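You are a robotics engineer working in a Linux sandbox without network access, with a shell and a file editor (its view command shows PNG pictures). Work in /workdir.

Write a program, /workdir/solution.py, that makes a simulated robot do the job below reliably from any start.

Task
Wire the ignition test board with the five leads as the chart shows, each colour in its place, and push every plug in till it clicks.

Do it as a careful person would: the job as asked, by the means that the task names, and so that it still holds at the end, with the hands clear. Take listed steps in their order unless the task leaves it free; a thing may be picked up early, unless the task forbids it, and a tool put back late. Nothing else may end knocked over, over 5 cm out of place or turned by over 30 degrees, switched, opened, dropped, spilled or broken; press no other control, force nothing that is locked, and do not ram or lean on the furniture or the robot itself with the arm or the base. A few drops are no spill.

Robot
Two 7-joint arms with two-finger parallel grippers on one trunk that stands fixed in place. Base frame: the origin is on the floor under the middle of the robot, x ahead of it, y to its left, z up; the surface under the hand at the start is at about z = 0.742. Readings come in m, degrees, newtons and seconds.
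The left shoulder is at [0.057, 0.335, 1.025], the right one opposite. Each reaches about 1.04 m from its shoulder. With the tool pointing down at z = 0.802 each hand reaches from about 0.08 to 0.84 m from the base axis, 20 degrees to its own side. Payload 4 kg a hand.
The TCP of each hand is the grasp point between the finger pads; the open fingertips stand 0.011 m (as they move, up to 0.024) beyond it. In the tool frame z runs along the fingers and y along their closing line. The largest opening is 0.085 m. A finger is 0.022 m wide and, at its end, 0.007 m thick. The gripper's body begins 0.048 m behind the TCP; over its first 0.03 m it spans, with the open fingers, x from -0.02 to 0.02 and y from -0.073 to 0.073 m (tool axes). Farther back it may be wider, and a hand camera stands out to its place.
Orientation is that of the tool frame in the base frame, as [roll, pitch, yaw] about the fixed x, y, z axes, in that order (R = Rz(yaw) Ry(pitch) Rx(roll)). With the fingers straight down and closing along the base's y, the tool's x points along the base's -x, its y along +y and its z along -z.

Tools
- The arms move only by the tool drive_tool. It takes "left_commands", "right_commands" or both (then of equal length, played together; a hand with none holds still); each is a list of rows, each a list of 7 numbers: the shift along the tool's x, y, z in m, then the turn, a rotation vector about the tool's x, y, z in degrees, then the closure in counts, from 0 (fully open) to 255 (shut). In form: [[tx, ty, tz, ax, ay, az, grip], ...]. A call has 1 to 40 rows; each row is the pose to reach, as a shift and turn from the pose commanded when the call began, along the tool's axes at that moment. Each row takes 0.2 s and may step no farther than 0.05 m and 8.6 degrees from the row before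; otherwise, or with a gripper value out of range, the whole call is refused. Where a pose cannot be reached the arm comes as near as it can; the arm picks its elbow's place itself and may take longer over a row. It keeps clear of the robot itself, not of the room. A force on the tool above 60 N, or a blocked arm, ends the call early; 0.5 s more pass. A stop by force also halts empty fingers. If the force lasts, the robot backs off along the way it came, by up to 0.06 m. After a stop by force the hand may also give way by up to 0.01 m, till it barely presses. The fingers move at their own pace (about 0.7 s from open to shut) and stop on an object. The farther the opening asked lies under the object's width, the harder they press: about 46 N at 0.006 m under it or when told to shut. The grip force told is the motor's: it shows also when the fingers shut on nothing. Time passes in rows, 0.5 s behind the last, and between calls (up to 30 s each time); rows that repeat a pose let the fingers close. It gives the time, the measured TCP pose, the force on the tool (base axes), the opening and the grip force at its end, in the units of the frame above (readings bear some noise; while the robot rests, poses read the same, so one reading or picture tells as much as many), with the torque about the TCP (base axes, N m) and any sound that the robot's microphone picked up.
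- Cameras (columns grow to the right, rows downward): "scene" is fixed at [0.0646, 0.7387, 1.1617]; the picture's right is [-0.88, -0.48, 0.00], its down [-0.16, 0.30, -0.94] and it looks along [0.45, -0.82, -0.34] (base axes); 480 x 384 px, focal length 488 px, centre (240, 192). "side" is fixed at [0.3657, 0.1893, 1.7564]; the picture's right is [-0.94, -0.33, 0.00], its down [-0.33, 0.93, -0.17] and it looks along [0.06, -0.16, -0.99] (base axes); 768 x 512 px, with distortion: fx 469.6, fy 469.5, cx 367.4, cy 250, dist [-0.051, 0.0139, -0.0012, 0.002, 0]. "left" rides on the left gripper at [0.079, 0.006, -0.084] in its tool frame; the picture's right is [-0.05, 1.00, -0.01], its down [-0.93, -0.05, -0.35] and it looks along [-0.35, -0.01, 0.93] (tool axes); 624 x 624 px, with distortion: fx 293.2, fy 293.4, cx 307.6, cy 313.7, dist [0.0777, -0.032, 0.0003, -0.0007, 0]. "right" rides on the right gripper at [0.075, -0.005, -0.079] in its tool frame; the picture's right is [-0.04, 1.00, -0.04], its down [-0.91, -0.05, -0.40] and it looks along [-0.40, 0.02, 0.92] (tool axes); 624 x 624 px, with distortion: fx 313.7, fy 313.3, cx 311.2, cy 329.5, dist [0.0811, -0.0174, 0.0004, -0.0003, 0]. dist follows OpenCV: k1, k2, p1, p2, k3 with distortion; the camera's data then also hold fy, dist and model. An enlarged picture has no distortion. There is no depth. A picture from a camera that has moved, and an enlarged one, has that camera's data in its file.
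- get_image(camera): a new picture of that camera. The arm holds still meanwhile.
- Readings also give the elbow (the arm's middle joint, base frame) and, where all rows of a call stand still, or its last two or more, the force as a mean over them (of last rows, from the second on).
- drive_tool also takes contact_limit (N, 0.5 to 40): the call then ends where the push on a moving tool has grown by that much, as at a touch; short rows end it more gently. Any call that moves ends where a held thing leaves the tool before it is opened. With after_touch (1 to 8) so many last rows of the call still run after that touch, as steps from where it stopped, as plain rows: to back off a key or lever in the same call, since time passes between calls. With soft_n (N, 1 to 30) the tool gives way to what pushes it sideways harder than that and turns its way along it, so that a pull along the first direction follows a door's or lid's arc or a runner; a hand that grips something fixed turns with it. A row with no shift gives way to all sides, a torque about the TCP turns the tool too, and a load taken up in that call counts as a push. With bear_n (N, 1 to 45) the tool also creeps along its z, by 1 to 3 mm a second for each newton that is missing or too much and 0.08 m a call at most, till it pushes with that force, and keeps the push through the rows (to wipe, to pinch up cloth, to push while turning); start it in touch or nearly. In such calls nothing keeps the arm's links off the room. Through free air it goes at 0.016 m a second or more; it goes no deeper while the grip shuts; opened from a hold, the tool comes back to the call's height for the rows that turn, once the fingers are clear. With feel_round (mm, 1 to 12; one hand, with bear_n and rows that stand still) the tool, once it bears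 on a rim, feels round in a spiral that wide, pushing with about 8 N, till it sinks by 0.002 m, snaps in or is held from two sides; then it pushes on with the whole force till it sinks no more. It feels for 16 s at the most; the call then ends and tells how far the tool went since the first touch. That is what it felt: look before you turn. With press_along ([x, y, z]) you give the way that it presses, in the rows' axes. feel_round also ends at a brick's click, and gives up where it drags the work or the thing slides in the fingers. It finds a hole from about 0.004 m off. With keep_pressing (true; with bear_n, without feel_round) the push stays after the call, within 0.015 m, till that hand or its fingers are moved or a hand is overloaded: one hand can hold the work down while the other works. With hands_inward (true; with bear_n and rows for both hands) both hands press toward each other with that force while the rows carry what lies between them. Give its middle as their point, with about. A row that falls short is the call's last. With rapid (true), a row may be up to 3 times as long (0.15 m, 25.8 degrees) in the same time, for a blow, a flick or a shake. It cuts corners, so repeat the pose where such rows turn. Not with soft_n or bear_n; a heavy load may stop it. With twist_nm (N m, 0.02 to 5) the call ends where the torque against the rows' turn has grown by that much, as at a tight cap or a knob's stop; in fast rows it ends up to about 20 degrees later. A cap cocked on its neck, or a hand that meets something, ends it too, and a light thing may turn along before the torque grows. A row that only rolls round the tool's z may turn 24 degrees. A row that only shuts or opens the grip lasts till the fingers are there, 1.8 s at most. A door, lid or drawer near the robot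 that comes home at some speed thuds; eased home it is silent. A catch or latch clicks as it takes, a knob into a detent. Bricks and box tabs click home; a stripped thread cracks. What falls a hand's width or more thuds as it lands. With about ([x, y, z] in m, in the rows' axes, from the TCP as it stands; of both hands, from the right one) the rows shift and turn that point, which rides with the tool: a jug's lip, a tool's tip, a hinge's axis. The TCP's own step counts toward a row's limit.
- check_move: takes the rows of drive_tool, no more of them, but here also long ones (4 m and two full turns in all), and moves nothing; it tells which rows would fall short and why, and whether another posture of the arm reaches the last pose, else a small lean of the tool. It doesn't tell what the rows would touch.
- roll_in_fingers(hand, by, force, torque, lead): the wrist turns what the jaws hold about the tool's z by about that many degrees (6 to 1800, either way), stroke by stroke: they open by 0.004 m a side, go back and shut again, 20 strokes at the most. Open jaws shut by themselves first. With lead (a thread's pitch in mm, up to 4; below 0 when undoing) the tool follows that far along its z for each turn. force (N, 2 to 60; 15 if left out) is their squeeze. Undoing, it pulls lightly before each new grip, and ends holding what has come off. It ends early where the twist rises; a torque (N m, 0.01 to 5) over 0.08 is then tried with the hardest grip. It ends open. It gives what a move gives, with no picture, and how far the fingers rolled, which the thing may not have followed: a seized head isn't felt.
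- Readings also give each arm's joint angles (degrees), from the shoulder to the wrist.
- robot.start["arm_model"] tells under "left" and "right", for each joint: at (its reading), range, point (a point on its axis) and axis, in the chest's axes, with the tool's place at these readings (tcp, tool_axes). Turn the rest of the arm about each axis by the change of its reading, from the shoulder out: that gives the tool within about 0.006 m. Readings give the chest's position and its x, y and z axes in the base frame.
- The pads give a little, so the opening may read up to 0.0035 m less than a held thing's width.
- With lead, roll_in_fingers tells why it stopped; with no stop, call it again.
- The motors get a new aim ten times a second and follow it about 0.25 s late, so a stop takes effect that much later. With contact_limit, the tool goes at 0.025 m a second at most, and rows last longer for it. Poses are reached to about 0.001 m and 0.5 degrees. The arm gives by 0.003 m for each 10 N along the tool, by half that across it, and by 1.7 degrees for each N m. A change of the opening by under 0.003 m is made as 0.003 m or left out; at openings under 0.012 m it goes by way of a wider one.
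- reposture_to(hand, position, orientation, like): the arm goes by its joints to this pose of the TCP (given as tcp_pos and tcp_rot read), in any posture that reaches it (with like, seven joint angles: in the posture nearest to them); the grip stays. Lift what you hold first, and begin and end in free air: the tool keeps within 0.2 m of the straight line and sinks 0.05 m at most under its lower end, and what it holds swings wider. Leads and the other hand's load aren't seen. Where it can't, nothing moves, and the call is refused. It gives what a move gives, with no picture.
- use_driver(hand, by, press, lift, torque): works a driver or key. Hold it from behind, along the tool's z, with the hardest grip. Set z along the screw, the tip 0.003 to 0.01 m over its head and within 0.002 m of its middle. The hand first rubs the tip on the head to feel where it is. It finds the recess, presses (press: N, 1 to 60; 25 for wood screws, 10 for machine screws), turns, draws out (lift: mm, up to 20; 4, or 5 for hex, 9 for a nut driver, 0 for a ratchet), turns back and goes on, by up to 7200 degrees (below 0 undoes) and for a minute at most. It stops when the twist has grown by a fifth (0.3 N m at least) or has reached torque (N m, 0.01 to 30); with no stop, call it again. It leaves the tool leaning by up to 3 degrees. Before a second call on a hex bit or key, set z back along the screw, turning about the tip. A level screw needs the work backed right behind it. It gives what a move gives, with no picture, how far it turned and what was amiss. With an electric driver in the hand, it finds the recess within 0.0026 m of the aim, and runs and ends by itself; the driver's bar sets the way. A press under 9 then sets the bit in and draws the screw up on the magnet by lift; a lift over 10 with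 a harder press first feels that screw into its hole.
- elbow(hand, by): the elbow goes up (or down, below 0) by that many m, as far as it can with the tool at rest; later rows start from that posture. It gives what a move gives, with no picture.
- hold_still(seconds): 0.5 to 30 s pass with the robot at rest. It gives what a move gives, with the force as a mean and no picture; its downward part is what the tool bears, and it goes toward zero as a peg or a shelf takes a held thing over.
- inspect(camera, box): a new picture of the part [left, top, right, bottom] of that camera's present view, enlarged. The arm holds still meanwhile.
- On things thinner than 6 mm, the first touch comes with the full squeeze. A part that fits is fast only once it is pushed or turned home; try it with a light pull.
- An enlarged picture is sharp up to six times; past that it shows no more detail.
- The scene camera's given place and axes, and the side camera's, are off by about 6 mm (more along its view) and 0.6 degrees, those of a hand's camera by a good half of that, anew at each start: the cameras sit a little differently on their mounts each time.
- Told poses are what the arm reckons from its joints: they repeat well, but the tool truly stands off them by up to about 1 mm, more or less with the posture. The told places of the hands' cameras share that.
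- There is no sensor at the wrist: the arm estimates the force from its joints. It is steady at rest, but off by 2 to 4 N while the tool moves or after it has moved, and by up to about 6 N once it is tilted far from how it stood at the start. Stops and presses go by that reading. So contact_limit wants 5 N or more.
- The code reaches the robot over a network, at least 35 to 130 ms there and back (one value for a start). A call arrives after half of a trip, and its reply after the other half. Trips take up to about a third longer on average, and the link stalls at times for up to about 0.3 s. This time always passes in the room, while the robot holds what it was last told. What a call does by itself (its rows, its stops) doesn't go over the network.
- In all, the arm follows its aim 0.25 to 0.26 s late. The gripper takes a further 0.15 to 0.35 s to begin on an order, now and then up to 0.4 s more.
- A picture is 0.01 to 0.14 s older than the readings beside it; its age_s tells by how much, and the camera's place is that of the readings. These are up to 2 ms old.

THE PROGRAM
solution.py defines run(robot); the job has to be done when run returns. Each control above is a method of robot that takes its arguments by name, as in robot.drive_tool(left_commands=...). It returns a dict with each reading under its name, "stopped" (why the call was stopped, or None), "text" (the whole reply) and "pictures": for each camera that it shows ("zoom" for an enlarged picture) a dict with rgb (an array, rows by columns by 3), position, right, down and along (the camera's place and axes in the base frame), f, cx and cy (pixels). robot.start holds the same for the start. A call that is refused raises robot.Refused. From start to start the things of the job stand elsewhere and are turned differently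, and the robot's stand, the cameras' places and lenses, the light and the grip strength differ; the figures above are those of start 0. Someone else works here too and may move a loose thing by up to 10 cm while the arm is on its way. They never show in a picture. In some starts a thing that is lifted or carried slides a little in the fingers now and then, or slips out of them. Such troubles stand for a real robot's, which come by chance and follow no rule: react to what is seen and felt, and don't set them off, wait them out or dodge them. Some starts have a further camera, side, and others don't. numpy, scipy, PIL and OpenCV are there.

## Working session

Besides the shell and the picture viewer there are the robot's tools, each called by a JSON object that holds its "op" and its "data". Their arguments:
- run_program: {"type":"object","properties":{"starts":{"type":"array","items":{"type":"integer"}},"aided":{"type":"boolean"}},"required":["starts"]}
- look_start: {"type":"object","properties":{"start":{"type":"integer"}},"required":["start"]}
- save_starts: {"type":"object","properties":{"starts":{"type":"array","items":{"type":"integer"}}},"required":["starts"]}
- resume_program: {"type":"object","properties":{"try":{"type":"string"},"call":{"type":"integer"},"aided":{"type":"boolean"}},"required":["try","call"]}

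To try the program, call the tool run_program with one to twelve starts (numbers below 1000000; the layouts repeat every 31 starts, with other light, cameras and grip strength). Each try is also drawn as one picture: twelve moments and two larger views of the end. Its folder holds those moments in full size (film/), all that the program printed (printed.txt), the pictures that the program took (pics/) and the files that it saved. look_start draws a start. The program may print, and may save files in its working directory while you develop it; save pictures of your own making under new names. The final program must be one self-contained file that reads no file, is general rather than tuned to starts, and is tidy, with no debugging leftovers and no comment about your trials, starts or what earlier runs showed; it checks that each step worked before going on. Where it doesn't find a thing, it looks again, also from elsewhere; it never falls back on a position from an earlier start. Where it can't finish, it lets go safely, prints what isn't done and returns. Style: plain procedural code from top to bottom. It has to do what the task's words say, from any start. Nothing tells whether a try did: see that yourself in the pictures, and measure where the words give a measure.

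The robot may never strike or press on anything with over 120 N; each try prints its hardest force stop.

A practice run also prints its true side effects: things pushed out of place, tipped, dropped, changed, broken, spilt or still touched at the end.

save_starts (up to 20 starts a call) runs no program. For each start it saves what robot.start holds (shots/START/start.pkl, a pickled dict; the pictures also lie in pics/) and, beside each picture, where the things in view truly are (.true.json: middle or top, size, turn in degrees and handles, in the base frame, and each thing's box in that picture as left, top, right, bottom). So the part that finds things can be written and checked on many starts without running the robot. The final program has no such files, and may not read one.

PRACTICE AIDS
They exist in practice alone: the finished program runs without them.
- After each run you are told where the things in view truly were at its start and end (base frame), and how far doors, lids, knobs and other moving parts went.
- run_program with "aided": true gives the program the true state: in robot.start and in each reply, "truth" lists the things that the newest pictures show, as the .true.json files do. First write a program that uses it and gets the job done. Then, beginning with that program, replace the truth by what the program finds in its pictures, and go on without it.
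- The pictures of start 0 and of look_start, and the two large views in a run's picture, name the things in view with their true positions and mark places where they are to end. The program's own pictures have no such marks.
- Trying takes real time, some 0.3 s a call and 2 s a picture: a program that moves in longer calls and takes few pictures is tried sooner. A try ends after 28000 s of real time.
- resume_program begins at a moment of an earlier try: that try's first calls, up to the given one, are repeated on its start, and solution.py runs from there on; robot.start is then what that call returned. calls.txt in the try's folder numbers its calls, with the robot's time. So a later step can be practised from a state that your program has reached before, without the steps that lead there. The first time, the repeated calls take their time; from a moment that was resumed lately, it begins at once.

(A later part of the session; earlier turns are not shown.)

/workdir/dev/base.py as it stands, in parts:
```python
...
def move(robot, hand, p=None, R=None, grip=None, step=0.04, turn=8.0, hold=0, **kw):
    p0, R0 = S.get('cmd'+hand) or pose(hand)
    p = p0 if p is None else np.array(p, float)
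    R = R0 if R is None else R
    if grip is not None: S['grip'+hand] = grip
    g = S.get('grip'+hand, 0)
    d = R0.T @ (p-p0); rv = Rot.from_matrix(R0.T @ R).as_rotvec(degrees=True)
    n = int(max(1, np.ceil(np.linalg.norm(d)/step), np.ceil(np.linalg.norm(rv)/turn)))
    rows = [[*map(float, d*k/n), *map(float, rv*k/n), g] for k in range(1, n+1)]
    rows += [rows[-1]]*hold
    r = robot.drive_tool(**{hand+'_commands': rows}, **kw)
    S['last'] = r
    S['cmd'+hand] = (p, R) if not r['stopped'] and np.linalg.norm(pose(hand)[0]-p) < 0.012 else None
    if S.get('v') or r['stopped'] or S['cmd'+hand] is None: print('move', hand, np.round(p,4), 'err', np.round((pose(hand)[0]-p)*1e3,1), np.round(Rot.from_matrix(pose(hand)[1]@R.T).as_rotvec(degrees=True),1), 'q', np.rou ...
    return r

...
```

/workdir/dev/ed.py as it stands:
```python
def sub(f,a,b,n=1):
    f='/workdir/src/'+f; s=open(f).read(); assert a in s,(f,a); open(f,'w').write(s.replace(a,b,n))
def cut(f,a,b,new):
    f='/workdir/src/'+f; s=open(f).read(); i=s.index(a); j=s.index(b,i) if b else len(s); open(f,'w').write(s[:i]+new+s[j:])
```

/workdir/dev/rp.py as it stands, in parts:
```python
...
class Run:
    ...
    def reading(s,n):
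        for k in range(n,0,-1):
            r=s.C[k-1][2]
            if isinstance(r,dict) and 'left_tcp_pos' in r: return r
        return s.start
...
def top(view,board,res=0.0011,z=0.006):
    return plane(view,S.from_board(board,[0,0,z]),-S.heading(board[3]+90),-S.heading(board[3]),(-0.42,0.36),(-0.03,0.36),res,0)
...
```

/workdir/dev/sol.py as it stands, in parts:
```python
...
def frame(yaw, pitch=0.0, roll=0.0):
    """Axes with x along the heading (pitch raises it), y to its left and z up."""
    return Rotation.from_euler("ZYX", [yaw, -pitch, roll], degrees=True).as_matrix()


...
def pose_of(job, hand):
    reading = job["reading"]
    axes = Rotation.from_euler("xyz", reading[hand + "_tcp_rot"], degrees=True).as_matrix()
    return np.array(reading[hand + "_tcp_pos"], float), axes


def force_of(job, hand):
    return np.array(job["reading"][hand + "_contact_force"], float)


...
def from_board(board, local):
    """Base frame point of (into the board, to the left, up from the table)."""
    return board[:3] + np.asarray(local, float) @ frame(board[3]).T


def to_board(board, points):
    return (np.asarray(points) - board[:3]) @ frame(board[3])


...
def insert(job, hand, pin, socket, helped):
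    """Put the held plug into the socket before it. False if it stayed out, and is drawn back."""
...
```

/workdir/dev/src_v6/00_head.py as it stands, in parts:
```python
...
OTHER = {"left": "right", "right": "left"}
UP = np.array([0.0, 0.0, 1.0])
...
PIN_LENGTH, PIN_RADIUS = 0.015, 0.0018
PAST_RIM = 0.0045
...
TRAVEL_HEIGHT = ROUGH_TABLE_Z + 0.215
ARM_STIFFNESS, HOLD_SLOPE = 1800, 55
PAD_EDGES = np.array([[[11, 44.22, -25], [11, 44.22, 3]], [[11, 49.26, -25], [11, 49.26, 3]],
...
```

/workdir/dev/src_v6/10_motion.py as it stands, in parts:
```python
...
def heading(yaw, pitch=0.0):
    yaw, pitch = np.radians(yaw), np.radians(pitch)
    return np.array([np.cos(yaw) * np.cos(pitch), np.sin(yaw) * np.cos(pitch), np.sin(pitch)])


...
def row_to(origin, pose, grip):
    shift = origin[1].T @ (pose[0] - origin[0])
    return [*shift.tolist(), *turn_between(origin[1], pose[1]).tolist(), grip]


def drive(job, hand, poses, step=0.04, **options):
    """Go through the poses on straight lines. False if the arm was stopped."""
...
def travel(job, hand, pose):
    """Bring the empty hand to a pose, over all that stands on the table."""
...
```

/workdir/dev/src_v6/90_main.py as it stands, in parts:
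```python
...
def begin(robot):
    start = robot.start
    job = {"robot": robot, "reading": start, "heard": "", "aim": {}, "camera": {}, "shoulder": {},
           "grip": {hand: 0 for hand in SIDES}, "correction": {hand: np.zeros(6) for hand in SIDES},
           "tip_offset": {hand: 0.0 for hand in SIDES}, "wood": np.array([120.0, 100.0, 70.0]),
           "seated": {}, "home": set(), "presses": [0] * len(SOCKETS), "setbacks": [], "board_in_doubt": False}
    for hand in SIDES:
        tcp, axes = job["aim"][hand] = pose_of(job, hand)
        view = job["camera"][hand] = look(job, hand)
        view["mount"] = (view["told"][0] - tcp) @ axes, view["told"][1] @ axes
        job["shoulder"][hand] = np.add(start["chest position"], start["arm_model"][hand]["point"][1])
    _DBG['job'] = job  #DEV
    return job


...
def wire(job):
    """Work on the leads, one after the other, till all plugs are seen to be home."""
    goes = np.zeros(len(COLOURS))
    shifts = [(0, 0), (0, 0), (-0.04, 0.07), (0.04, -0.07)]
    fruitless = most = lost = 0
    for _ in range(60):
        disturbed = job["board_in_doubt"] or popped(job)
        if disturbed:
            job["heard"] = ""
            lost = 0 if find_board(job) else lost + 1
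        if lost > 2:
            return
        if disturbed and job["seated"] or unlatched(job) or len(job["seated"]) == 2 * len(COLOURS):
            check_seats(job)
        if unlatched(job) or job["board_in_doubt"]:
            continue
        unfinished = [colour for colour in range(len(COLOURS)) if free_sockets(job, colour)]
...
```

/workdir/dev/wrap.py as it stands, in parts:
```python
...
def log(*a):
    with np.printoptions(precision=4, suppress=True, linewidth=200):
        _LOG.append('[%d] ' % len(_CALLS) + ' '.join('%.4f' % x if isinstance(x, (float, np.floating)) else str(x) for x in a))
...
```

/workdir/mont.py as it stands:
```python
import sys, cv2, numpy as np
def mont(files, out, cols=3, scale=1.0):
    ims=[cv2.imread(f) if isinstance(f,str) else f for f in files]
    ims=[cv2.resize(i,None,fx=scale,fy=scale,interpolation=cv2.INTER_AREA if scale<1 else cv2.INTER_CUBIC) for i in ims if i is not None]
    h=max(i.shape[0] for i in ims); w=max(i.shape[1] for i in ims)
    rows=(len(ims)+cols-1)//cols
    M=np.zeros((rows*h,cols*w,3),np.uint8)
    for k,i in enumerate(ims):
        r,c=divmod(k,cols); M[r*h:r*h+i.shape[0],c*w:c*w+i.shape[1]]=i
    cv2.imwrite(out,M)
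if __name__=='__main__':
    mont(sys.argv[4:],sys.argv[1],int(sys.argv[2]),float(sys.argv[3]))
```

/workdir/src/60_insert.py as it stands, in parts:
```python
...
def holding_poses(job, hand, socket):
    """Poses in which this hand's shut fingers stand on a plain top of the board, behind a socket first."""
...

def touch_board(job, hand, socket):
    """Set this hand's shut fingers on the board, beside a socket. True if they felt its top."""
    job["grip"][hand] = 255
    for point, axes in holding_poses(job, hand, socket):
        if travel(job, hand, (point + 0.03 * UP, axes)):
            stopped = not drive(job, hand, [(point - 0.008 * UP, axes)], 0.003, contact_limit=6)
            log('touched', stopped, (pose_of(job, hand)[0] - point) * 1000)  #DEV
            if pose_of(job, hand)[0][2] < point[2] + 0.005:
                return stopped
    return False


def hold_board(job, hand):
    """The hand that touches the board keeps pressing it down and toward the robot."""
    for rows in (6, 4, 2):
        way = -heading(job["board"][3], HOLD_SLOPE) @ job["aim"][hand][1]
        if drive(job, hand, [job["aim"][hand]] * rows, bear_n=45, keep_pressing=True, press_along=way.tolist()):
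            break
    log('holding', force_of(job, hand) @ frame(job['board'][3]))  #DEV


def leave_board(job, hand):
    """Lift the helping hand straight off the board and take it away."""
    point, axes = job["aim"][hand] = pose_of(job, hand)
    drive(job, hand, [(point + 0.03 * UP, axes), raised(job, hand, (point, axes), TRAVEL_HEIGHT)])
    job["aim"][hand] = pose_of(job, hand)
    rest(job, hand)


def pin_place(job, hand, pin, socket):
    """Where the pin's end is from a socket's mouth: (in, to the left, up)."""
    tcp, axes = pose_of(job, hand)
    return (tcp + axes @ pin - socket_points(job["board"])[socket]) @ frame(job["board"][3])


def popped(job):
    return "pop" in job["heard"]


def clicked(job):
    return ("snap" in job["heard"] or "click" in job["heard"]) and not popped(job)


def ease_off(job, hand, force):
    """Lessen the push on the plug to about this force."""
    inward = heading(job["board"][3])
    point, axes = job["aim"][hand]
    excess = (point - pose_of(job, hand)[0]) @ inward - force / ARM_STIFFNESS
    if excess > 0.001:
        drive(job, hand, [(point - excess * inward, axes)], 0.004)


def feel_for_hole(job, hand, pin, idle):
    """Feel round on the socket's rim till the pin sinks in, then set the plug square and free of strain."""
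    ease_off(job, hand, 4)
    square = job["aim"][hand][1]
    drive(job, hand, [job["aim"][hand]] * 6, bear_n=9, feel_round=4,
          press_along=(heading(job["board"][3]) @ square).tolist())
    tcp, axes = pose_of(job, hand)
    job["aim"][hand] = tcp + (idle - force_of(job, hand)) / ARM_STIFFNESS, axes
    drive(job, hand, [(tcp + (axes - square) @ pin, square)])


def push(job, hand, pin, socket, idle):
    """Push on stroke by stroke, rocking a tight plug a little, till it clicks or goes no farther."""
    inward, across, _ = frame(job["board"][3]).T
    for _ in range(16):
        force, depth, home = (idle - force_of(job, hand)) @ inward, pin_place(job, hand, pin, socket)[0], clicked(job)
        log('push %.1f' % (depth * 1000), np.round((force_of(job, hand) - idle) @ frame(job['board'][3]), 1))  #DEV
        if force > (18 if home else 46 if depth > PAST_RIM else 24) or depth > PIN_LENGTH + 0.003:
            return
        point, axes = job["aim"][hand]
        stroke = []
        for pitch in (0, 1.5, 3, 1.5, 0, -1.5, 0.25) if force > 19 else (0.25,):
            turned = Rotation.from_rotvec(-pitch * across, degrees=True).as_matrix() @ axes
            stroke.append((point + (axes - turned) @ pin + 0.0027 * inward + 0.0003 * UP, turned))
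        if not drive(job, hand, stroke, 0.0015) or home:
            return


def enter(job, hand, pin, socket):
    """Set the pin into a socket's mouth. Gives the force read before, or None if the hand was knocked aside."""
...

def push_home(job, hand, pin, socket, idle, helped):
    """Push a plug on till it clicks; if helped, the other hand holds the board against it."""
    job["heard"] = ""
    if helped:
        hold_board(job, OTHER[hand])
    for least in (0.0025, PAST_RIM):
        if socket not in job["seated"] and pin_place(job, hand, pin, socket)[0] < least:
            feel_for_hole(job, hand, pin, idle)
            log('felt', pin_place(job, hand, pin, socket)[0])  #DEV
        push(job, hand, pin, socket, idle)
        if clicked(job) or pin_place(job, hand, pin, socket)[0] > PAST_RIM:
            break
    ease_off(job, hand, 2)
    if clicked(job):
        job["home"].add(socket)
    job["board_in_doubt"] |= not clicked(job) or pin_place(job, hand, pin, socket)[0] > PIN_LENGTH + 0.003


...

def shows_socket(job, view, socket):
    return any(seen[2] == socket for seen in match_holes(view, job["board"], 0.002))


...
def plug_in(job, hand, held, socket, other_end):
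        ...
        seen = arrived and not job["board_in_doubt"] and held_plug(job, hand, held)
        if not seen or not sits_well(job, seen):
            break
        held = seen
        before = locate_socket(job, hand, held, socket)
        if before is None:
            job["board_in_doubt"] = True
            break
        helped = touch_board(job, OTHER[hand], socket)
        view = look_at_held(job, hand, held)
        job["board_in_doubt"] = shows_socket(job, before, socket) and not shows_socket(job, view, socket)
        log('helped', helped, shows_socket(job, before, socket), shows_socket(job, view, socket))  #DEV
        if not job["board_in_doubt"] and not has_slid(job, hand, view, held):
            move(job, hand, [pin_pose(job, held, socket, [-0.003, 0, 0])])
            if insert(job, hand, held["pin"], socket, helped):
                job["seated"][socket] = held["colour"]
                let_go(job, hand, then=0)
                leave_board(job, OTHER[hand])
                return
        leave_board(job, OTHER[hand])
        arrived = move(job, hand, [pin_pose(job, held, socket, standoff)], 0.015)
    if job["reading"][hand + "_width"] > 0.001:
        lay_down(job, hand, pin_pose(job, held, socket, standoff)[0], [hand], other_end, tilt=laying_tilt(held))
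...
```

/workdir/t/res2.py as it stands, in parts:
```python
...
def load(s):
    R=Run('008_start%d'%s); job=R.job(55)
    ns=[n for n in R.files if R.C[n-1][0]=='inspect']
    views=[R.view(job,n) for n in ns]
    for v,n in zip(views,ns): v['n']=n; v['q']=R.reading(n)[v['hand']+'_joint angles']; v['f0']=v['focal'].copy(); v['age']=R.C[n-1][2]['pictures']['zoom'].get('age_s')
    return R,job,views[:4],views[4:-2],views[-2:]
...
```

```bash
cd /workdir && cat > v/tx.py <<'E'
import sys; sys.path.insert(0,'dev')
from rp import *
R=Run(sys.argv[1]); a,b=int(sys.argv[2]),int(sys.argv[3])
job=R.job(a); B=job['board']; F=S.frame(B[3]); print(B)
for n in range(a,b+1):
    c=R.C[n-1]; r=c[2]
    if c[0]=='drive_tool':
        job['reading']=r; s=''
        for h in S.SIDES:
            p,ax=S.pose_of(job,h); tip=p+S.FINGERTIP*ax[:,2]
            s+=' %s %s F%s w%.0f'%(h[0],np.round(S.to_board(B,tip)*1000,1).tolist(),np.round(S.force_of(job,h)@F).astype(int).tolist(),r[h+'_width']*1000)
        print(n,'t',r['time'],[k[0]+str(len(v)) if 'commands' in k else k[:5] for k,v in c[1].items()],s,r.get('heard',''),r['stopped'] if r['stopped'] and 'limit' in r['stopped'] else '')
    elif isinstance(r,dict) and r.get('truth'):
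        T=[(np.round(S.to_board(B,t['centre'])*1000).tolist(),t['yaw']) for t in r['truth'] if 'board' in t['name']]
        if T: print(n,T)
E
python3 v/tx.py 038_start32 474 484; python3 v/tx.py 038_start63 698 714; grep "\] board" runs/038_start32/log.txt runs/038_start63/log.txt runs/038_start41/log.txt
```

```text
[0.6292 0.0523 0.7468 7.6894 1.0724]
474 t 895.2 ['l13', 'conta']  l [103.3, -51.4, 76.3] F[-1, -1, 4] w0 r [-41.9, -100.4, 29.5] F[0, 0, 1] w13  
475 [([65.0, 27.0, 85.0], -82.0)]
476 t 896.2 ['r1']  l [103.4, -51.5, 76.3] F[-1, -1, 3] w0 r [-32.9, -102.1, 29.4] F[0, 1, -1] w13  
477 t 896.9 ['r1']  l [103.4, -51.5, 76.3] F[-1, -1, 3] w0 r [-32.6, -101.4, 29.2] F[0, 0, 1] w13  
478 t 897.7 ['r1']  l [103.4, -51.5, 76.3] F[-1, -2, 3] w0 r [-32.5, -101.5, 28.9] F[0, 0, 1] w13  
479 t 899.8 ['r8', 'conta']  l [103.4, -51.6, 76.4] F[0, -1, 3] w0 r [-23.4, -101.5, 28.8] F[-3, 0, 2] w13  
480 t 901.4 ['l6', 'bear_', 'keep_', 'press']  l [148.2, -54.9, 109.3] F[-2, -4, -1] w6 r [-23.1, -102.3, 25.8] F[0, 2, 0] w0 thud stopped in row 6 (left hand): the force on the tool passed its limit at 154 N (the readings are from after the stop); the commanded pose is now the measured one
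481 t 902.8 ['l4', 'bear_', 'keep_', 'press']  l [137.0, -53.8, 91.8] F[-1, -2, 2] w0 r [-23.7, -103.0, 25.6] F[0, 2, 0] w0  
482 t 903.8 ['r2']  l [128.3, -54.0, 80.5] F[-1, -2, 2] w0 r [-21.1, -102.4, 25.8] F[-2, 1, -1] w0  
483 t 904.8 ['r2']  l [128.6, -53.6, 80.5] F[-1, -2, 3] w0 r [-18.5, -102.3, 25.9] F[-2, 1, 0] w0  
484 t 905.7 ['r2']  l [128.5, -53.7, 80.6] F[-1, -2, 3] w0 r [-16.1, -102.7, 25.9] F[-2, 0, 1] w0  
[0.6288 0.0529 0.747  7.0554 1.0665]
698 [([65.0, 27.0, 85.0], -82.0)]
699 t 1269.8 ['r1']  l [103.9, -50.9, 74.6] F[1, 0, -1] w0 r [-35.5, -100.7, 27.2] F[-1, 0, 0] w13  
700 t 1270.5 ['r1']  l [103.9, -50.9, 74.6] F[1, 0, -1] w0 r [-33.7, -101.9, 28.2] F[-1, 2, 2] w13  
701 t 1272.7 ['r8', 'conta']  l [103.8, -50.9, 74.7] F[0, 0, -1] w0 r [-25.0, -101.6, 27.7] F[-5, -1, 2] w13  
702 t 1274.5 ['l6', 'bear_', 'keep_', 'press']  l [102.4, -50.4, 75.2] F[22, -3, 27] w0 r [-24.9, -101.6, 27.7] F[-4, -1, 2] w13  
703 t 1275.6 ['r2']  l [102.4, -50.4, 75.3] F[27, -3, 33] w0 r [-21.3, -101.5, 27.4] F[-4, 0, 1] w13  
704 t 1276.6 ['r2']  l [102.4, -50.4, 75.3] F[27, -4, 33] w0 r [-20.5, -101.6, 27.5] F[-6, -1, 1] w13  
705 t 1277.5 ['r2']  l [102.4, -50.3, 75.3] F[26, -3, 34] w0 r [-19.8, -101.5, 27.6] F[-9, -2, 2] w13  
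706 t 1278.5 ['r2']  l [102.4, -50.3, 75.3] F[27, -3, 34] w0 r [-19.3, -101.5, 27.5] F[-12, -2, 4] w13  
707 t 1279.4 ['r2']  l [102.4, -50.3, 75.3] F[26, -4, 34] w0 r [-18.4, -101.7, 27.3] F[-16, -3, 5] w13  
708 t 1280.4 ['r2']  l [102.4, -50.3, 75.3] F[25, -3, 35] w0 r [-14.3, -101.6, 27.1] F[-12, -3, 1] w13 snap 
709 t 1281.3 ['r2']  l [102.4, -50.3, 75.3] F[26, -3, 34] w0 r [-14.0, -101.6, 27.1] F[-19, -3, 3] w13  
710 t 1282.5 ['r3']  l [102.4, -50.3, 75.3] F[26, -3, 35] w0 r [-14.0, -101.6, 26.8] F[1, 0, -5] w13  
711 t 1283.1 ['r2']  l [135.2, -50.3, 100.1] F[8, 5, 4] w0 r [-5.9, -104.8, 35.6] F[2, -2, -2] w0  stopped in row 1 (left hand): the force on the tool passed its limit at 200 N (the readings are from after the stop); the commanded pose is now the measured one
712 t 1284.6 ['r5']  l [133.8, -51.9, 105.1] F[1, 1, 0] w0 r [-19.0, -103.7, 96.6] F[0, 1, 1] w22  
713 t 1285.9 ['l3']  l [133.9, -52.5, 188.9] F[1, 1, -1] w0 r [-19.2, -103.5, 96.0] F[0, 0, 0] w22  
714 [([143.0, 6.0, 85.0], -70.0)]
runs/038_start32/log.txt:[31] board [0.6306 0.0528 0.7468 7.5101 1.0724] err 0.3762 31
runs/038_start32/log.txt:[532] board [ 0.7085  0.095   0.7468 -3.1972  1.0724] err 0.5092 16
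runs/038_start63/log.txt:[31] board [0.628  0.0526 0.7482 7.2689 1.0665] err 0.4986 35
runs/038_start63/log.txt:[764] board [ 0.7166  0.0283  0.7482 18.9271  1.0665] err 0.5337 7
runs/038_start63/log.txt:[849] board [ 0.7165  0.0282  0.7482 18.8274  1.0665] err 0.4433 3
runs/038_start41/log.txt:[31] board [ 0.6001 -0.0269  0.733   7.846   1.067 ] err 0.1957 33
runs/038_start41/log.txt:[464] board [ 0.724  -0.0353  0.733  27.7717  1.067 ] err 0.2365 15
```

```bash
cd /workdir && cat dev/moved.py; python3 dev/moved.py runs/02[56]* runs/03[237]* | cut -c1-200; ls runs/038_start63 runs/038_start63/film | head -30; grep -n "^71[01]\b" runs/038_start63/calls.txt | cut -c1-300
```

```text
import sys,pickle,glob,numpy as np
for d in sys.argv[1:]:
    try: st,C=pickle.load(open(d+'/calls.pkl','rb'))
    except Exception: continue
    last={};out=[]
    first=next((i for i,c in enumerate(C) if c[0]=='drive_tool' and any(k.endswith('commands') and v[-1][6]==255 for k,v in c[1].items())),len(C))
    for i,r in enumerate([st]+[c[2] for c in C]):
        if not isinstance(r,dict) or not r.get('pictures'): continue
        for t in r.get('truth') or []:
            n=t['name']
            if 'plug' in n or ('lead' in n and i>first) or 'centre' not in t: continue
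            if n in last and np.linalg.norm(np.subtract(t['centre'],last[n]))>0.006: out.append('%d %s %.0f'%(i,n,1000*np.linalg.norm(np.subtract(t['centre'],last[n]))))
            last[n]=t['centre']
    print(d[5:],len(C),out[:6])
025_start1 97 []
025_start2 91 ['63 head washer 48']
025_start3 93 []
025_start4 94 []
025_start7 174 ['90 ignition test board 95']
025_start8 92 []
026_start1 967 []
026_start2 1070 ['63 head washer 48', '219 long head nut 49', '241 long head nut 49', '962 long head nut 49', '986 long head nut 49']
026_start3 790 []
026_start4 918 []
026_start7 786 ['89 ignition test board 90']
026_start8 923 ['319 ignition test board 6']
032_start0 792 []
032_start10 850 ['494 ignition test board 93']
032_start11 961 ['34 dowel sleeve 50', '42 dowel sleeve 50', '372 ignition test board 43', '387 dowel sleeve 50', '428 dowel sleeve 50', '460 dowel sleeve 50']
032_start13 731 []
032_start4 644 []
032_start5 757 ['527 ignition test board 57']
032_start6 892 ['5 dowel sleeve 47', '13 dowel sleeve 47']
032_start9 907 ['5 dowel sleeve 49', '13 dowel sleeve 49', '20 dowel sleeve 99', '396 dowel sleeve 99', '454 dowel sleeve 99', '649 dowel sleeve 99']
033_start12 717 []
033_start14 969 ['346 ignition test board 6', '542 ignition test board 83']
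033_start15 42 []
033_start32 840 ['343 ignition test board 109']
033_start33 812 []
033_start34 812 []
033_start36 1262 ['253 ignition test board 125', '384 ignition test board 21']
033_start37 777 ['5 dowel sleeve 47', '13 dowel sleeve 47', '398 ignition test board 7']
033_start38 1101 []
033_start39 710 []
033_start40 955 ['5 dowel sleeve 49', '13 dowel sleeve 49', '34 dowel sleeve 99', '433 dowel sleeve 99', '442 dowel sleeve 99', '474 dowel sleeve 99']
033_start44 713 []
037_start15 828 []
037_start32 923 ['308 ignition test board 88']
037_start33 1012 []
037_start35 639 []
037_start36 970 ['312 ignition test board 54']
037_start38 937 ['546 ignition test board 78']
037_start41 953 ['468 ignition test board 49']
037_start42 847 ['44 dowel sleeve 50', '49 dowel sleeve 50', '333 dowel sleeve 50', '383 dowel sleeve 50', '391 dowel sleeve 50', '444 dowel sleeve 50']
037_start43 832 []
037_start45 1194 ['372 ignition test board 99']
runs/038_start63:
calls.pkl
calls.txt
film
film.png
log.txt
pics
printed.txt
solution.py

runs/038_start63/film:
00_0s.png
01_49s.png
02_86s.png
03_140s.png
04_224s.png
05_311s.png
06_460s.png
07_647s.png
08_903s.png
09_1065s.png
10_1259s.png
11_1469s.png
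710:710 1282.5 s drive_tool
711:711 1283.1 s drive_tool
```

```bash
cd /workdir && cat > v/ty.py <<'E'
import sys; sys.path.insert(0,'dev')
from rp import *
for d in sys.argv[1:]:
    st,C=pickle.load(open('runs/'+d+'/calls.pkl','rb'))
    last=None
    for i,c in enumerate(C,1):
        r=c[2]
        if not isinstance(r,dict) or not r.get('pictures'): continue
        for t in r.get('truth') or []:
            if 'board' in t['name']:
                if last and np.linalg.norm(np.subtract(t['centre'],last[1]['centre']))>0.015:
                    a=last[0]; B=np.r_[last[1]['centre'][:2],0.745,last[1]['yaw']+90,1]; B[:3]=S.from_board(B,[-0.062,-0.026,0]); F=S.frame(B[3])
                    print('==',d,a,i,np.round(np.subtract(t['centre'],last[1]['centre'])*1000),t['yaw']-last[1]['yaw'])
                    k=0
                    for n in range(a,i):
                        c2=C[n-1]; r2=c2[2]
                        if c2[0]=='drive_tool' and k<9:
                            k+=1; job={'reading':r2}; s=''
                            for h in S.SIDES:
                                p,ax=S.pose_of(job,h); tip=p+S.FINGERTIP*ax[:,2]
                                s+=' %s%s F%s w%.0f'%(h[0],np.round(S.to_board(B,tip)*1000).astype(int).tolist(),np.round(S.force_of(job,h)@F).astype(int).tolist(),r2[h+'_width']*1000)
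                            print(n,r2['time'],''.join(k[0]+str(len(v)) if 'commands' in k else '+'+k[:3] for k,v in c2[1].items()),s.replace(', ',','),r2.get('heard',''),(r2['stopped'] or '')[11:80] if 'passed' in (r2['stopped'] or '') else '')
                last=i,t
E
python3 v/ty.py 025_start7 026_start7 032_start10 032_start11 032_start5 033_start14 033_start32 033_start36 037_start45 038_start41
```

```text
== 025_start7 86 90 [92. 25.  0.] -3.0
88 135.3 l17  l[26,-16,66] F[0,0,0] w0 r[-42,-129,13] F[-1,2,-1] w12  
89 138.1 l11+con  l[25,-15,50] F[0,0,-4] w0 r[-42,-129,13] F[0,2,1] w12  
== 026_start7 85 89 [90. -6.  0.] 17.0
87 136.2 l17  l[26,-16,66] F[0,-1,0] w0 r[-43,-129,14] F[0,0,-4] w12  
88 138.8 l11+con  l[26,-16,52] F[-1,0,-2] w0 r[-43,-129,14] F[0,2,-2] w12  
== 032_start10 471 494 [92. 12.  0.] 13.0
472 792.3 r1  l[30,-155,65] F[-2,0,1] w0 r[-38,-246,16] F[-2,-1,1] w13  
473 793.1 r1  l[30,-155,65] F[-1,0,1] w0 r[-37,-245,17] F[-2,-1,1] w13  
474 794.0 r1  l[31,-155,65] F[-1,0,1] w0 r[-37,-246,17] F[-2,0,1] w13  
475 796.2 r8+con  l[30,-155,65] F[-1,-1,1] w0 r[-28,-246,17] F[-5,1,-1] w13  
476 798.0 l6+bea+kee+pre  l[30,-155,65] F[12,2,28] w0 r[-28,-246,17] F[-5,1,-2] w13  
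477 799.3 r2  l[30,-154,65] F[17,3,38] w0 r[-26,-246,17] F[-5,0,-2] w13  
478 800.2 r2  l[30,-155,65] F[17,4,39] w0 r[-24,-246,16] F[-7,0,-1] w13  
479 801.2 r2  l[30,-155,65] F[17,3,39] w0 r[-23,-246,16] F[-9,-1,1] w13  
480 802.2 r2  l[30,-154,65] F[17,4,39] w0 r[-21,-246,16] F[-11,0,0] w13  
== 032_start11 355 372 [42. -9.  0.] 9.0
356 658.1 r1  l[98,-72,68] F[0,-2,0] w0 r[-33,-133,21] F[-3,3,0] w12  
357 658.9 r1  l[98,-72,68] F[1,-2,0] w0 r[-32,-132,21] F[-2,2,0] w12  
358 659.8 r1  l[98,-72,68] F[0,-2,0] w0 r[-32,-133,22] F[-2,3,0] w12  
359 660.6 r1  l[98,-72,68] F[0,-2,0] w0 r[-32,-132,23] F[-1,2,0] w12  
360 662.8 r8+con  l[98,-72,69] F[0,-2,0] w0 r[-23,-133,22] F[-6,0,3] w12  
361 664.7 l6+bea+kee+pre  l[90,-73,68] F[8,-2,31] w0 r[-23,-132,22] F[-6,0,2] w12  
362 665.7 r2  l[88,-73,68] F[11,-2,39] w0 r[-22,-133,23] F[-9,0,3] w12  
363 666.7 r2  l[86,-73,69] F[10,-1,45] w0 r[-21,-133,23] F[-9,0,1] w12  
364 667.8 r2  l[86,-73,69] F[11,-1,45] w0 r[-19,-133,23] F[-10,0,2] w12  
== 032_start5 506 527 [52. 24.  0.] 10.0
507 950.7 l1  l[-34,274,31] F[-1,0,1] w12 r[41,194,80] F[-2,-1,3] w0  
508 951.5 l1  l[-34,274,31] F[-1,0,1] w12 r[41,194,80] F[-2,-1,4] w0  
509 952.2 l1  l[-34,273,31] F[-1,0,1] w12 r[41,194,80] F[-2,-1,4] w0  
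510 953.0 l1  l[-35,274,31] F[0,0,1] w12 r[41,194,80] F[-2,-1,4] w0  
511 955.5 l8+con  l[-28,273,31] F[-1,0,0] w12 r[41,194,80] F[-2,-1,3] w0  
512 957.2 r6+bea+kee+pre  l[-28,273,31] F[-1,0,0] w12 r[39,193,81] F[15,3,27] w0  
513 958.4 l2  l[-27,274,32] F[-3,0,2] w12 r[39,193,81] F[23,6,33] w0  
514 959.5 l2  l[-26,273,32] F[-7,0,2] w12 r[39,193,81] F[24,6,36] w0  
515 960.5 l2  l[-23,274,32] F[-6,0,2] w12 r[39,193,81] F[23,6,36] w0  
== 033_start14 530 542 [83. -8.  0.] 16.0
531 987.1 r1  l[101,10,104] F[1,1,2] w0 r[-33,-98,32] F[0,0,0] w12  
532 987.8 r1  l[101,11,104] F[1,1,2] w0 r[-32,-97,32] F[0,0,0] w12  
533 990.0 r8+con  l[101,11,104] F[1,0,2] w0 r[-21,-97,32] F[0,0,1] w12  
534 991.8 l6+bea+kee+pre  l[80,11,74] F[1,1,2] w0 r[-21,-97,32] F[0,0,1] w12  
535 992.7 r2  l[74,11,68] F[0,1,10] w0 r[-19,-97,32] F[1,1,0] w12  
536 993.7 r2  l[74,11,68] F[2,0,8] w0 r[-15,-98,33] F[1,0,0] w12  
537 994.6 r2  l[74,11,68] F[2,0,8] w0 r[-13,-97,33] F[1,1,-1] w12  
538 995.6 r2  l[74,11,68] F[2,0,8] w0 r[-9,-97,33] F[1,0,-1] w12  
539 997.4 l6  l[76,10,97] F[0,0,0] w0 r[-9,-97,33] F[1,0,-1] w12  
== 033_start14 789 794 [-313.  536.  -69.] -3.0
791 1424.1 l12  l[-211,511,253] F[1,-1,2] w85 r[-129,-214,270] F[1,-1,0] w85  
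793 1425.8 r5  l[-211,510,253] F[-1,-1,2] w85 r[-129,-246,190] F[0,2,-1] w85  
== 033_start14 794 796 [ 313. -536.   69.] 3.0
795 1427.4 r5  l[-52,-97,253] F[-1,-1,2] w85 r[71,-653,190] F[2,0,0] w85  
== 033_start14 796 798 [-313.  536.  -69.] -3.0
797 1429.5 r3  l[-211,510,253] F[3,-1,1] w85 r[-155,-154,189] F[1,1,0] w85  
== 033_start14 798 803 [ 313. -536.   69.] 3.0
800 1432.5 r5  l[-52,-97,253] F[1,0,1] w85 r[25,-749,269] F[0,0,0] w85  
802 1435.1 l10  l[8,-410,271] F[1,0,2] w85 r[25,-750,269] F[1,0,0] w85  
== 033_start32 326 343 [101.  40.   0.] -4.0
327 614.2 r1  l[100,-82,78] F[0,-1,2] w0 r[-38,-146,31] F[-1,1,1] w13  
328 614.9 r1  l[100,-82,78] F[0,-1,3] w0 r[-37,-145,31] F[-1,1,1] w13  
329 617.1 r8+con  l[100,-82,78] F[0,-1,2] w0 r[-29,-145,31] F[-7,0,3] w13  
330 618.8 l6+bea+kee+pre  l[99,-81,79] F[19,-4,29] w0 r[-29,-145,31] F[-7,0,3] w13  
331 619.9 r2  l[99,-81,79] F[23,-4,35] w0 r[-27,-145,31] F[-7,0,3] w13  
332 620.8 r2  l[99,-81,79] F[24,-4,35] w0 r[-25,-145,31] F[-10,-2,4] w13  
333 621.8 r2  l[99,-81,79] F[23,-3,36] w0 r[-24,-145,31] F[-13,-1,4] w13  
334 622.7 r2  l[99,-81,79] F[23,-4,36] w0 r[-24,-145,31] F[-15,-1,5] w13  
335 623.6 r2  l[99,-81,79] F[23,-3,36] w0 r[-21,-145,31] F[-16,-2,6] w13  
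== 033_start36 233 253 [123.  23.   0.] -1.0
234 447.8 r1  l[100,-51,76] F[2,3,0] w0 r[-33,-102,30] F[-2,0,0] w12  
235 448.6 r1  l[100,-51,76] F[3,4,0] w0 r[-33,-100,31] F[-1,-1,0] w12  
236 449.3 r1  l[100,-51,76] F[3,3,0] w0 r[-33,-101,31] F[-1,-1,0] w12  
237 450.1 r1  l[100,-51,76] F[3,4,0] w0 r[-33,-100,29] F[0,-1,0] w12  
238 452.0 r8+con  l[100,-51,76] F[2,3,1] w0 r[-30,-100,30] F[-2,-1,0] w12  
239 453.8 l6+bea+kee+pre  l[99,-50,77] F[23,-1,30] w0 r[-30,-100,30] F[-1,0,-1] w12  
240 457.3 r6+bea+fee+pre  l[99,-50,77] F[26,-1,34] w0 r[-22,-100,33] F[0,0,-1] w12  
241 458.1 r1  l[99,-50,77] F[27,-2,34] w0 r[-22,-100,32] F[-2,-1,1] w12  
242 459.0 r2  l[99,-50,77] F[27,-1,34] w0 r[-22,-100,32] F[-8,-2,3] w12  
== 033_start36 343 384 [17. 12.  0.] 5.0
344 639.5 l1  l[-33,273,32] F[0,2,0] w12 r[28,179,80] F[0,-3,1] w0  
345 640.3 l1  l[-33,274,32] F[1,2,0] w12 r[28,179,80] F[0,-3,1] w0  
346 642.4 l8+con  l[-50,264,27] F[2,2,-2] w13 r[28,179,82] F[0,-2,0] w0  
347 644.2 r6+bea+kee+pre  l[-51,263,27] F[3,2,-2] w13 r[23,177,80] F[15,1,20] w0  
348 662.5 l6+bea+fee+pre  l[-29,267,31] F[-7,5,-5] w12 r[21,177,81] F[19,1,28] w0  
349 663.3 l1  l[-29,267,31] F[1,1,-2] w12 r[21,177,81] F[19,1,29] w0  
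350 664.2 l2  l[-29,266,32] F[-5,2,0] w12 r[21,176,81] F[20,1,28] w0  
351 665.2 l2  l[-29,266,32] F[-10,2,1] w12 r[21,176,81] F[20,1,28] w0  
352 666.2 l2  l[-29,266,32] F[-14,3,2] w12 r[21,176,81] F[20,1,28] w0  
== 037_start45 368 372 [98. 14.  0.] -8.0
370 664.0 r18  l[-39,80,34] F[-1,1,1] w12 r[101,25,137] F[1,0,2] w0  
371 667.5 r13+con  l[-39,80,34] F[-1,0,-1] w12 r[101,25,104] F[1,0,2] w0  
== 038_start41 386 416 [109.  10.   0.] 20.0
388 694.5 l9  l[-99,465,252] F[0,-1,1] w85 r[-169,-146,253] F[0,-1,-1] w85  
390 697.8 r9  l[-99,465,252] F[1,0,1] w85 r[-106,-370,173] F[0,-2,0] w85  
392 699.7 r6  l[-99,465,252] F[1,0,1] w85 r[-107,-150,174] F[0,-2,0] w85  
394 701.4 r5  l[-99,465,252] F[0,-1,1] w85 r[-223,-261,173] F[0,-3,0] w85  
397 706.3 r11  l[-99,465,252] F[0,-1,1] w85 r[-139,-260,40] F[1,-2,0] w26  
399 708.6 r8+con  l[-99,465,252] F[0,-1,1] w85 r[-134,-264,4] F[2,-2,1] w26  
400 709.4 r1  l[-99,465,252] F[0,-1,0] w85 r[-136,-263,4] F[1,-2,0] w26  
401 712.3 r8+con  l[-99,465,252] F[0,-1,1] w85 r[-135,-264,-9] F[0,-3,2] w26  
402 713.8 r2  l[-99,465,252] F[0,-1,1] w85 r[-135,-264,-10] F[0,-3,1] w13  
```

```bash
cd /workdir && cat > v/tz.py <<'E'
import sys; sys.path.insert(0,'dev')
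from rp import *
for a in sys.argv[1:]:
    d,n=a.split(':'); n=int(n)
    R=Run(d); C=R.C; B=R.job(n)['board']; F=S.frame(B[3])
    k=next(i for i in range(n,n+40) if C[i-1][0]=='drive_tool' and any('commands' in q and 150<v[-1][6]<220 for q,v in C[i-1][1].items()))
    print('==',d)
    for m in range(k-2,k+1):
        c2=C[m-1]; r2=c2[2]
        if c2[0]!='drive_tool': continue
        job={'reading':r2}; s=''
        for h in S.SIDES:
            p,ax=S.pose_of(job,h); tip=p+S.FINGERTIP*ax[:,2]
            s+=' %s%s F%s w%.0f g%.0f'%(h[0],np.round(S.to_board(B,tip)*1000).astype(int).tolist(),np.round(S.force_of(job,h)@F).astype(int).tolist(),r2[h+'_width']*1000,r2[h+'_grasp_force'])
        print(m,r2['time'],''.join(q[0]+str(len(v))+'g%d'%v[-1][6] if 'commands' in q else '+'+q[:3] for q,v in c2[1].items()),s.replace(', ',','),r2.get('heard',''),(r2['stopped'] or '')[11:80] if 'passed' in (r2['stopped'] or '') else '')
E
python3 v/tz.py 032_start10:476 032_start11:361 032_start5:512 033_start32:330 033_start36:239 037_start32:283 037_start36:297 037_start41:445
```

```text
== 032_start10
486 812.9 l20g255  l[-98,464,266] F[0,-2,0] w0 g17 r[-10,-246,30] F[-1,-2,0] w13 g30  
488 814.4 r2g188  l[-98,464,266] F[0,-2,0] w0 g16 r[-10,-246,30] F[-1,-2,1] w23 g0  
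== 032_start11
371 678.7 l19g255  l[-215,429,257] F[1,-1,0] w0 g21 r[-19,-133,25] F[-1,0,-1] w2 g26 pop 
373 680.3 r2g188  l[-215,429,257] F[1,-1,0] w0 g21 r[-19,-133,25] F[-1,0,-1] w23 g0  
== 032_start5
526 978.3 r22g255  l[-7,271,28] F[12,-7,-5] w14 g84 r[-264,-469,250] F[1,0,2] w0 g66  
528 979.6 l2g188  l[-13,274,29] F[1,-1,0] w23 g0 r[-264,-469,250] F[0,-1,2] w0 g67  
== 033_start32
348 641.6 r8g255+con  l[-137,390,251] F[-2,-2,1] w0 g0 r[-149,-144,40] F[0,0,2] w2 g28  
349 643.5 r5g255+con  l[-137,390,251] F[-2,-2,0] w0 g0 r[-148,-144,6] F[0,1,2] w2 g29  
350 645.0 r2g188  l[-137,390,251] F[-2,-2,0] w0 g0 r[-148,-144,6] F[0,1,2] w22 g0  
== 033_start36
257 484.4 r10g255+con  l[-121,360,250] F[2,1,0] w0 g25 r[-145,-70,39] F[0,0,1] w13 g31  
258 486.3 r5g255+con  l[-121,360,250] F[2,1,0] w0 g25 r[-144,-70,5] F[0,-1,1] w13 g31  
259 487.7 r2g188  l[-121,360,250] F[2,1,0] w0 g25 r[-144,-70,5] F[0,-1,1] w22 g0  
== 037_start32
288 498.9 r6g255+bea+kee+pre  l[-19,204,28] F[-5,-1,-3] w13 g29 r[28,122,76] F[4,1,10] w0 g21  
289 500.2 l1g255  l[-23,200,18] F[-6,-6,-19] w9 g28 r[31,120,78] F[1,-2,2] w0 g20  row 1 (left hand): the force on the tool passed its limit at 64 N (th
290 501.7 l2g188  l[-19,204,29] F[-2,0,0] w22 g0 r[29,122,76] F[0,0,1] w0 g20  
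== 037_start36
302 522.4 l6g255+bea+kee+pre  l[98,-51,73] F[7,1,7] w0 g23 r[-15,-100,27] F[-8,-2,1] w12 g31  
303 523.3 r1g255  l[101,-50,74] F[2,2,1] w0 g0 r[-5,-88,28] F[22,16,-9] w16 g31  row 1 (left hand): the force on the tool passed its limit at 80 N (th
304 525.5 r2g188  l[99,-51,75] F[3,3,0] w0 g0 r[-7,-89,28] F[0,0,0] w22 g0  
== 037_start41
458 751.0 r8g255+con  l[-99,464,265] F[0,-1,0] w0 g17 r[-136,-166,39] F[1,-3,1] w13 g32  
459 753.1 r5g255+con  l[-99,464,265] F[0,-1,0] w0 g17 r[-136,-166,6] F[0,-3,2] w13 g32  
460 754.2 r2g188  l[-99,464,265] F[0,-1,0] w0 g17 r[-136,-166,6] F[0,-3,2] w23 g0  
```

```bash
cd /workdir && python3 v/tx.py 038_start63 153 170 | cut -c1-170; python3 - <<'E'
import sys; sys.path.insert(0,'dev')
from rp import *
R=Run('038_start63'); C=R.C; k=0
for n,c in enumerate(C,1):
    if c[0]=='drive_tool' and c[1].get('keep_pressing'):
        h='left' if 'left_commands' in c[1] else 'right'
        m=next(i for i in range(n+1,len(C)) if C[i-1][0]=='drive_tool' and h+'_commands' in C[i-1][1])
        p0,a0=S.pose_of({'reading':R.reading(m-1)},h); p1,_=S.pose_of({'reading':R.reading(m)},h)
        print(n,m,np.round((p1-p0-a0@np.array(C[m-1][1][h+'_commands'][-1][:3]))*1000,1)); k+=1
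        if k==1: print(c[2]['text'][:600])
        if k>3: break
E
```

```text
[0.6281 0.0529 0.748  7.3142 1.0665]
153 [([66.0, 27.0, 84.0], -82.0)]
154 t 260.5 ['l1']  l [-37.6, 128.3, 27.9] F[1, 0, 0] w13 r [104.9, 67.9, 103.0] F[-2, -1, 5] w0  
155 t 261.3 ['l1']  l [-36.9, 126.9, 27.4] F[1, 0, 1] w13 r [104.9, 67.8, 102.9] F[-2, -1, 5] w0  
156 t 262.0 ['l1']  l [-36.4, 128.1, 27.5] F[0, 0, 1] w13 r [104.9, 67.8, 102.9] F[-2, -1, 5] w0  
157 t 262.8 ['l1']  l [-36.7, 128.1, 28.8] F[1, 0, 1] w13 r [104.9, 67.8, 102.9] F[-1, -1, 5] w0  
158 t 264.9 ['l8', 'conta']  l [-30.3, 127.5, 28.4] F[-6, 1, 3] w13 r [104.9, 67.9, 102.9] F[-1, -1, 5] w0  
159 t 265.9 ['l2']  l [-29.7, 127.8, 28.4] F[-9, 1, 3] w13 r [104.9, 67.9, 102.9] F[-1, -1, 4] w0  
160 t 266.8 ['l2']  l [-26.1, 127.9, 28.3] F[-7, 1, 2] w13 r [104.8, 67.7, 102.8] F[-1, -1, 5] w0  
161 t 267.8 ['l2']  l [-25.5, 127.9, 27.9] F[-13, 3, 5] w13 r [104.8, 67.7, 102.7] F[-2, -2, 5] w0  
162 t 268.7 ['l2']  l [-25.1, 127.9, 28.0] F[-17, 3, 4] w13 r [104.9, 67.7, 102.7] F[-1, -1, 4] w0  
163 t 269.7 ['l2']  l [-24.5, 127.7, 28.0] F[-19, 4, 5] w13 r [104.9, 67.7, 102.7] F[-1, -1, 4] w0  
164 t 271.8 ['l8']  l [-23.8, 127.7, 28.1] F[-22, 5, 5] w13 r [104.9, 67.4, 102.3] F[-1, -2, 4] w0  
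165 t 274.0 ['l8']  l [-19.4, 127.7, 28.1] F[-20, 3, 3] w13 r [104.8, 67.4, 102.3] F[-1, -2, 4] w0 snap 
166 t 275.1 ['l3']  l [-19.5, 127.6, 27.7] F[-1, -1, -3] w13 r [104.9, 67.4, 102.3] F[-2, -2, 5] w0  
167 t 276.5 ['l2']  l [-17.8, 127.3, 29.6] F[0, 1, -1] w23 r [104.9, 67.4, 102.3] F[-2, -2, 5] w0  
168 t 278.0 ['l4']  l [-30.0, 128.2, 88.4] F[2, 1, 1] w23 r [104.9, 67.4, 102.3] F[-2, -2, 5] w0  
169 t 279.1 ['r3']  l [-30.1, 127.7, 88.0] F[2, 1, 1] w23 r [104.3, 68.7, 186.1] F[0, 0, -1] w0  
170 [([66.0, 27.0, 84.0], -82.0)]
101 111 [-20.4   5.4 -41.6]
time: 189.8
left_tcp_pos: [0.5655, 0.3247, 0.7994]
left_tcp_rot: [-179.9, 8.2, -172.8]
left_contact_force: [-0.8, 0.7, 0.5]
left_mean force: [-0.94, 0.61, 0.54]
left_torque: [-0.32, 0.27, 0.05]
left_width: 0.0128
left_grasp_force: 41.2
left_joint angles: [-30.0, 52.0, -52.1, 101.0, -121.1, -48.8, -56.6]
left_elbow: [0.341, 0.5011, 1.288]
right_tcp_pos: [0.6381, 0.2347, 0.8405]
right_tcp_rot: [-177.2, 49.0, -107.1]
right_contact_force: [17.0, 5.1, 23.6]
right_mean force: [9.7, 2.69, 13.99]
right_still pressing with: 45
right_torque: [0.29, -0.44, 0.04]
right_width: 0.0
right_grasp_force: 34.0
r
215 224 [-12.7   2.2 -40.3]
308 319 [-16.6   3.  -37.4]
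365 374 [-17.2  -8.1 -38.5]
```

```bash
cd /workdir && python3 - <<'E'
import sys; sys.path.insert(0,'dev')
from ed import *
sub('00_head.py','ARM_STIFFNESS, HOLD_SLOPE = 1800, 55','PUSH_STIFFNESS, HOLD_STIFFNESS, HOLD_SLOPE = 1800, 1000, 55')
s=open('src/60_insert.py').read().replace('ARM_STIFFNESS','PUSH_STIFFNESS'); open('src/60_insert.py','w').write(s)
sub('10_motion.py','''            job["aim"][hand] = pose_of(job, hand)
            return False
        job["aim"][hand] = piece[-1]''','''            job["knocked"] |= "passed its limit" in job["reading"]["stopped"]
            job["aim"][hand] = pose_of(job, hand)
            return False
        job["aim"][hand] = piece[-1]''')
cut('60_insert.py','def touch_board(','def leave_board(','''def touch_board(job, hand, socket):
    """Set this hand's shut fingers on the board, beside a socket. They hold it only if they felt its top."""
    job["grip"][hand] = 255
    for point, axes in holding_poses(job, hand, socket):
        if travel(job, hand, (point + 0.03 * UP, axes)):
            stopped = not drive(job, hand, [(point - 0.008 * UP, axes)], 0.003, contact_limit=6)
            log('touched', stopped, (pose_of(job, hand)[0] - point) * 1000)  #DEV
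            if pose_of(job, hand)[0][2] < point[2] + 0.005:
                job["hold"] = 1 if stopped or pose_of(job, hand)[0][2] > point[2] - 0.004 else 0
                return


def hold_board(job, hand, force):
    """If this hand is on the board, it keeps pressing it down and toward the robot, at least so hard."""
    if not 0 < job["hold"] < force:
        return
    job["hold"] = force
    for rows in (5, 3, 2):
        way = -heading(job["board"][3], HOLD_SLOPE) @ job["aim"][hand][1]
        if drive(job, hand, [job["aim"][hand]] * rows, bear_n=force, keep_pressing=True,
                 press_along=way.tolist()) or job["knocked"]:
            break
    log('holding', force, force_of(job, hand) @ frame(job['board'][3]))  #DEV


''')
sub('60_insert.py','''    point, axes = job["aim"][hand] = pose_of(job, hand)
    drive(job, hand, [(point + 0.03''','''    job["hold"] = 0
    point, axes = job["aim"][hand] = pose_of(job, hand)
    drive(job, hand, [(point + 0.03''')
cut('60_insert.py','def ease_off(','def feel_for_hole(','''def ease_off(job, hand, **options):
    """Lessen the push on the plug to a few newtons, without ever pulling on it."""
    inward = heading(job["board"][3])
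    point, axes = job["aim"][hand]
    excess = max((point - pose_of(job, hand)[0]) @ inward - 5 / PUSH_STIFFNESS, 0)
    drive(job, hand, [(point - part * excess * inward, axes) for part in (0.5, 1, 1)], 0.05, **options)


def stop_pushing(job, hand):
    """Ease the push on the plug while the other hand, in step with it, comes off the board."""
    point, axes = job["aim"][OTHER[hand]]
    away = heading(job["board"][3], HOLD_SLOPE) * job["hold"] / HOLD_STIFFNESS
    rows = [row_to((point, axes), (point + shift, axes), 255)
            for shift in (0.7 * away, away + 0.015 * UP, away + 0.04 * UP)]
    ease_off(job, hand, **{OTHER[hand] + "_commands": rows})


''')
sub('60_insert.py','    ease_off(job, hand, 4)\n','    ease_off(job, hand)\n')
sub('60_insert.py','''            return
        point, axes = job["aim"][hand]
        stroke = []''','''            return
        hold_board(job, OTHER[hand], 15 if force < 14 or home else 30 if force < 27 else 45)
        point, axes = job["aim"][hand]
        stroke = []''')
sub('60_insert.py','''        if not drive(job, hand, stroke, 0.0015) or home:''','''        if job["knocked"] or not drive(job, hand, stroke, 0.0015) or home:''')
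cut('60_insert.py','def push_home(','def shows_socket(','''def push_home(job, hand, pin, socket, idle):
    """Push a plug on till it clicks, while the other hand holds the board against it."""
    job["heard"], job["knocked"] = "", False
    hold_board(job, OTHER[hand], 15)
    for least in (0.0025, PAST_RIM):
        if socket not in job["seated"] and pin_place(job, hand, pin, socket)[0] < least and not job["knocked"]:
            feel_for_hole(job, hand, pin, idle)
            log('felt', pin_place(job, hand, pin, socket)[0])  #DEV
        push(job, hand, pin, socket, idle)
        if clicked(job) or pin_place(job, hand, pin, socket)[0] > PAST_RIM:
            break
    stop_pushing(job, hand)
    log('eased', pin_place(job, hand, pin, socket)[0], (force_of(job, hand) - idle) @ frame(job['board'][3]))  #DEV
    if clicked(job):
        job["home"].add(socket)
    job["board_in_doubt"] |= (not clicked(job) or job["knocked"]
                              or pin_place(job, hand, pin, socket)[0] > PIN_LENGTH + 0.003)


def insert(job, hand, pin, socket):
    """Put the held plug into the socket before it. False if it stayed out, and is drawn back."""
    idle = enter(job, hand, pin, socket)
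    if idle is not None:
        push_home(job, hand, pin, socket, idle)
        is_in = PAST_RIM < pin_place(job, hand, pin, socket)[0] < PIN_LENGTH + 0.003
        if clicked(job) or is_in and not popped(job) and not job["knocked"]:
            return True
    job["board_in_doubt"] = True
    point, axes = job["aim"][hand]
    return not drive(job, hand, [(point - 0.025 * heading(job["board"][3]), axes)], 0.003, contact_limit=8)


''')
sub('60_insert.py','''        helped = touch_board(job, OTHER[hand], socket)
        view''','''        touch_board(job, OTHER[hand], socket)
        view''')
sub('60_insert.py',"log('helped', helped,","log('helped', job['hold'] > 0,")
sub('60_insert.py','insert(job, hand, held["pin"], socket, helped)','insert(job, hand, held["pin"], socket)')
sub('60_insert.py','''                helped = touch_board(job, OTHER[hand], socket)
                push_home(job, hand, pin, socket, force_of(job, hand), helped)''','''                touch_board(job, OTHER[hand], socket)
                push_home(job, hand, pin, socket, force_of(job, hand))''')
sub('90_main.py','''"setbacks": [], "board_in_doubt": False}''','''"setbacks": [],
           "hold": 0, "knocked": False, "board_in_doubt": False}''')
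sub('90_main.py','''        disturbed = job["board_in_doubt"] or popped(job)
        if disturbed:
            job["heard"] = ""''','''        disturbed = job["board_in_doubt"] or job["knocked"] or popped(job)
        if disturbed:
            job["heard"], job["knocked"] = "", False''')
E
grep -n "WEAK\|holding" dev/story.py; cat dev/resume.py; grep -n "def resumed" -A22 dev/wrap.py; ls t
```

```text
23:        elif k=='holding' and nums[2]<20: out+=' WEAK@'+n
"""dev/resume.py t/x.py RUN:CALL ... : solution = src + embedded job states (picked by time) + test + wrap"""
import sys,pickle,base64,zlib,os
sys.path.insert(0,'dev')
os.system('cat src/*.py dev/wrap.py > dev/sol.py')
from rp import *
states={}
for a in sys.argv[2:]:
    d,n=a.split(':'); R=Run(d); job=R.job(int(n))
    t=job['reading']['time']; key=(t,tuple(job['reading']['left_tcp_pos']),tuple(job['reading']['right_tcp_pos']))
    nxt=pickle.loads(R.C[int(n)][3]); job.update(nxt)
    for k in ('robot','reading'): job.pop(k)
    for v in job['camera'].values(): v['rgb']=np.zeros_like(v['rgb'])
    states[key]=job
blob=base64.b64encode(zlib.compress(pickle.dumps(states))).decode()
open('/tmp/emb.py','w').write('''

def resumed(robot):
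    import pickle,base64,zlib
    states=pickle.loads(zlib.decompress(base64.b64decode(%r)))
    s=robot.start
    key=min(states,key=lambda k:np.abs(np.subtract(k[1]+k[2],s['left_tcp_pos']+s['right_tcp_pos'])).sum())
    job=dict(states[key],robot=robot,reading=s); _DBG['job']=job
    log('resumed',key,s['time'],s['left_tcp_pos'],s['right_tcp_pos'])
    return job
'''%blob+open(sys.argv[1]).read())
os.system('./test.sh /tmp/emb.py')
hang.py
hold.py
keep.py
lim.py
pad.pkl
padfit.py
padfit2.py
pads.py
res.py
res2.py
wig.py
wig2.py
wig3.py
wig4.py
wig5.py
wig6.py
wig7.py
wig8.py
wig_head.py
x.py
```

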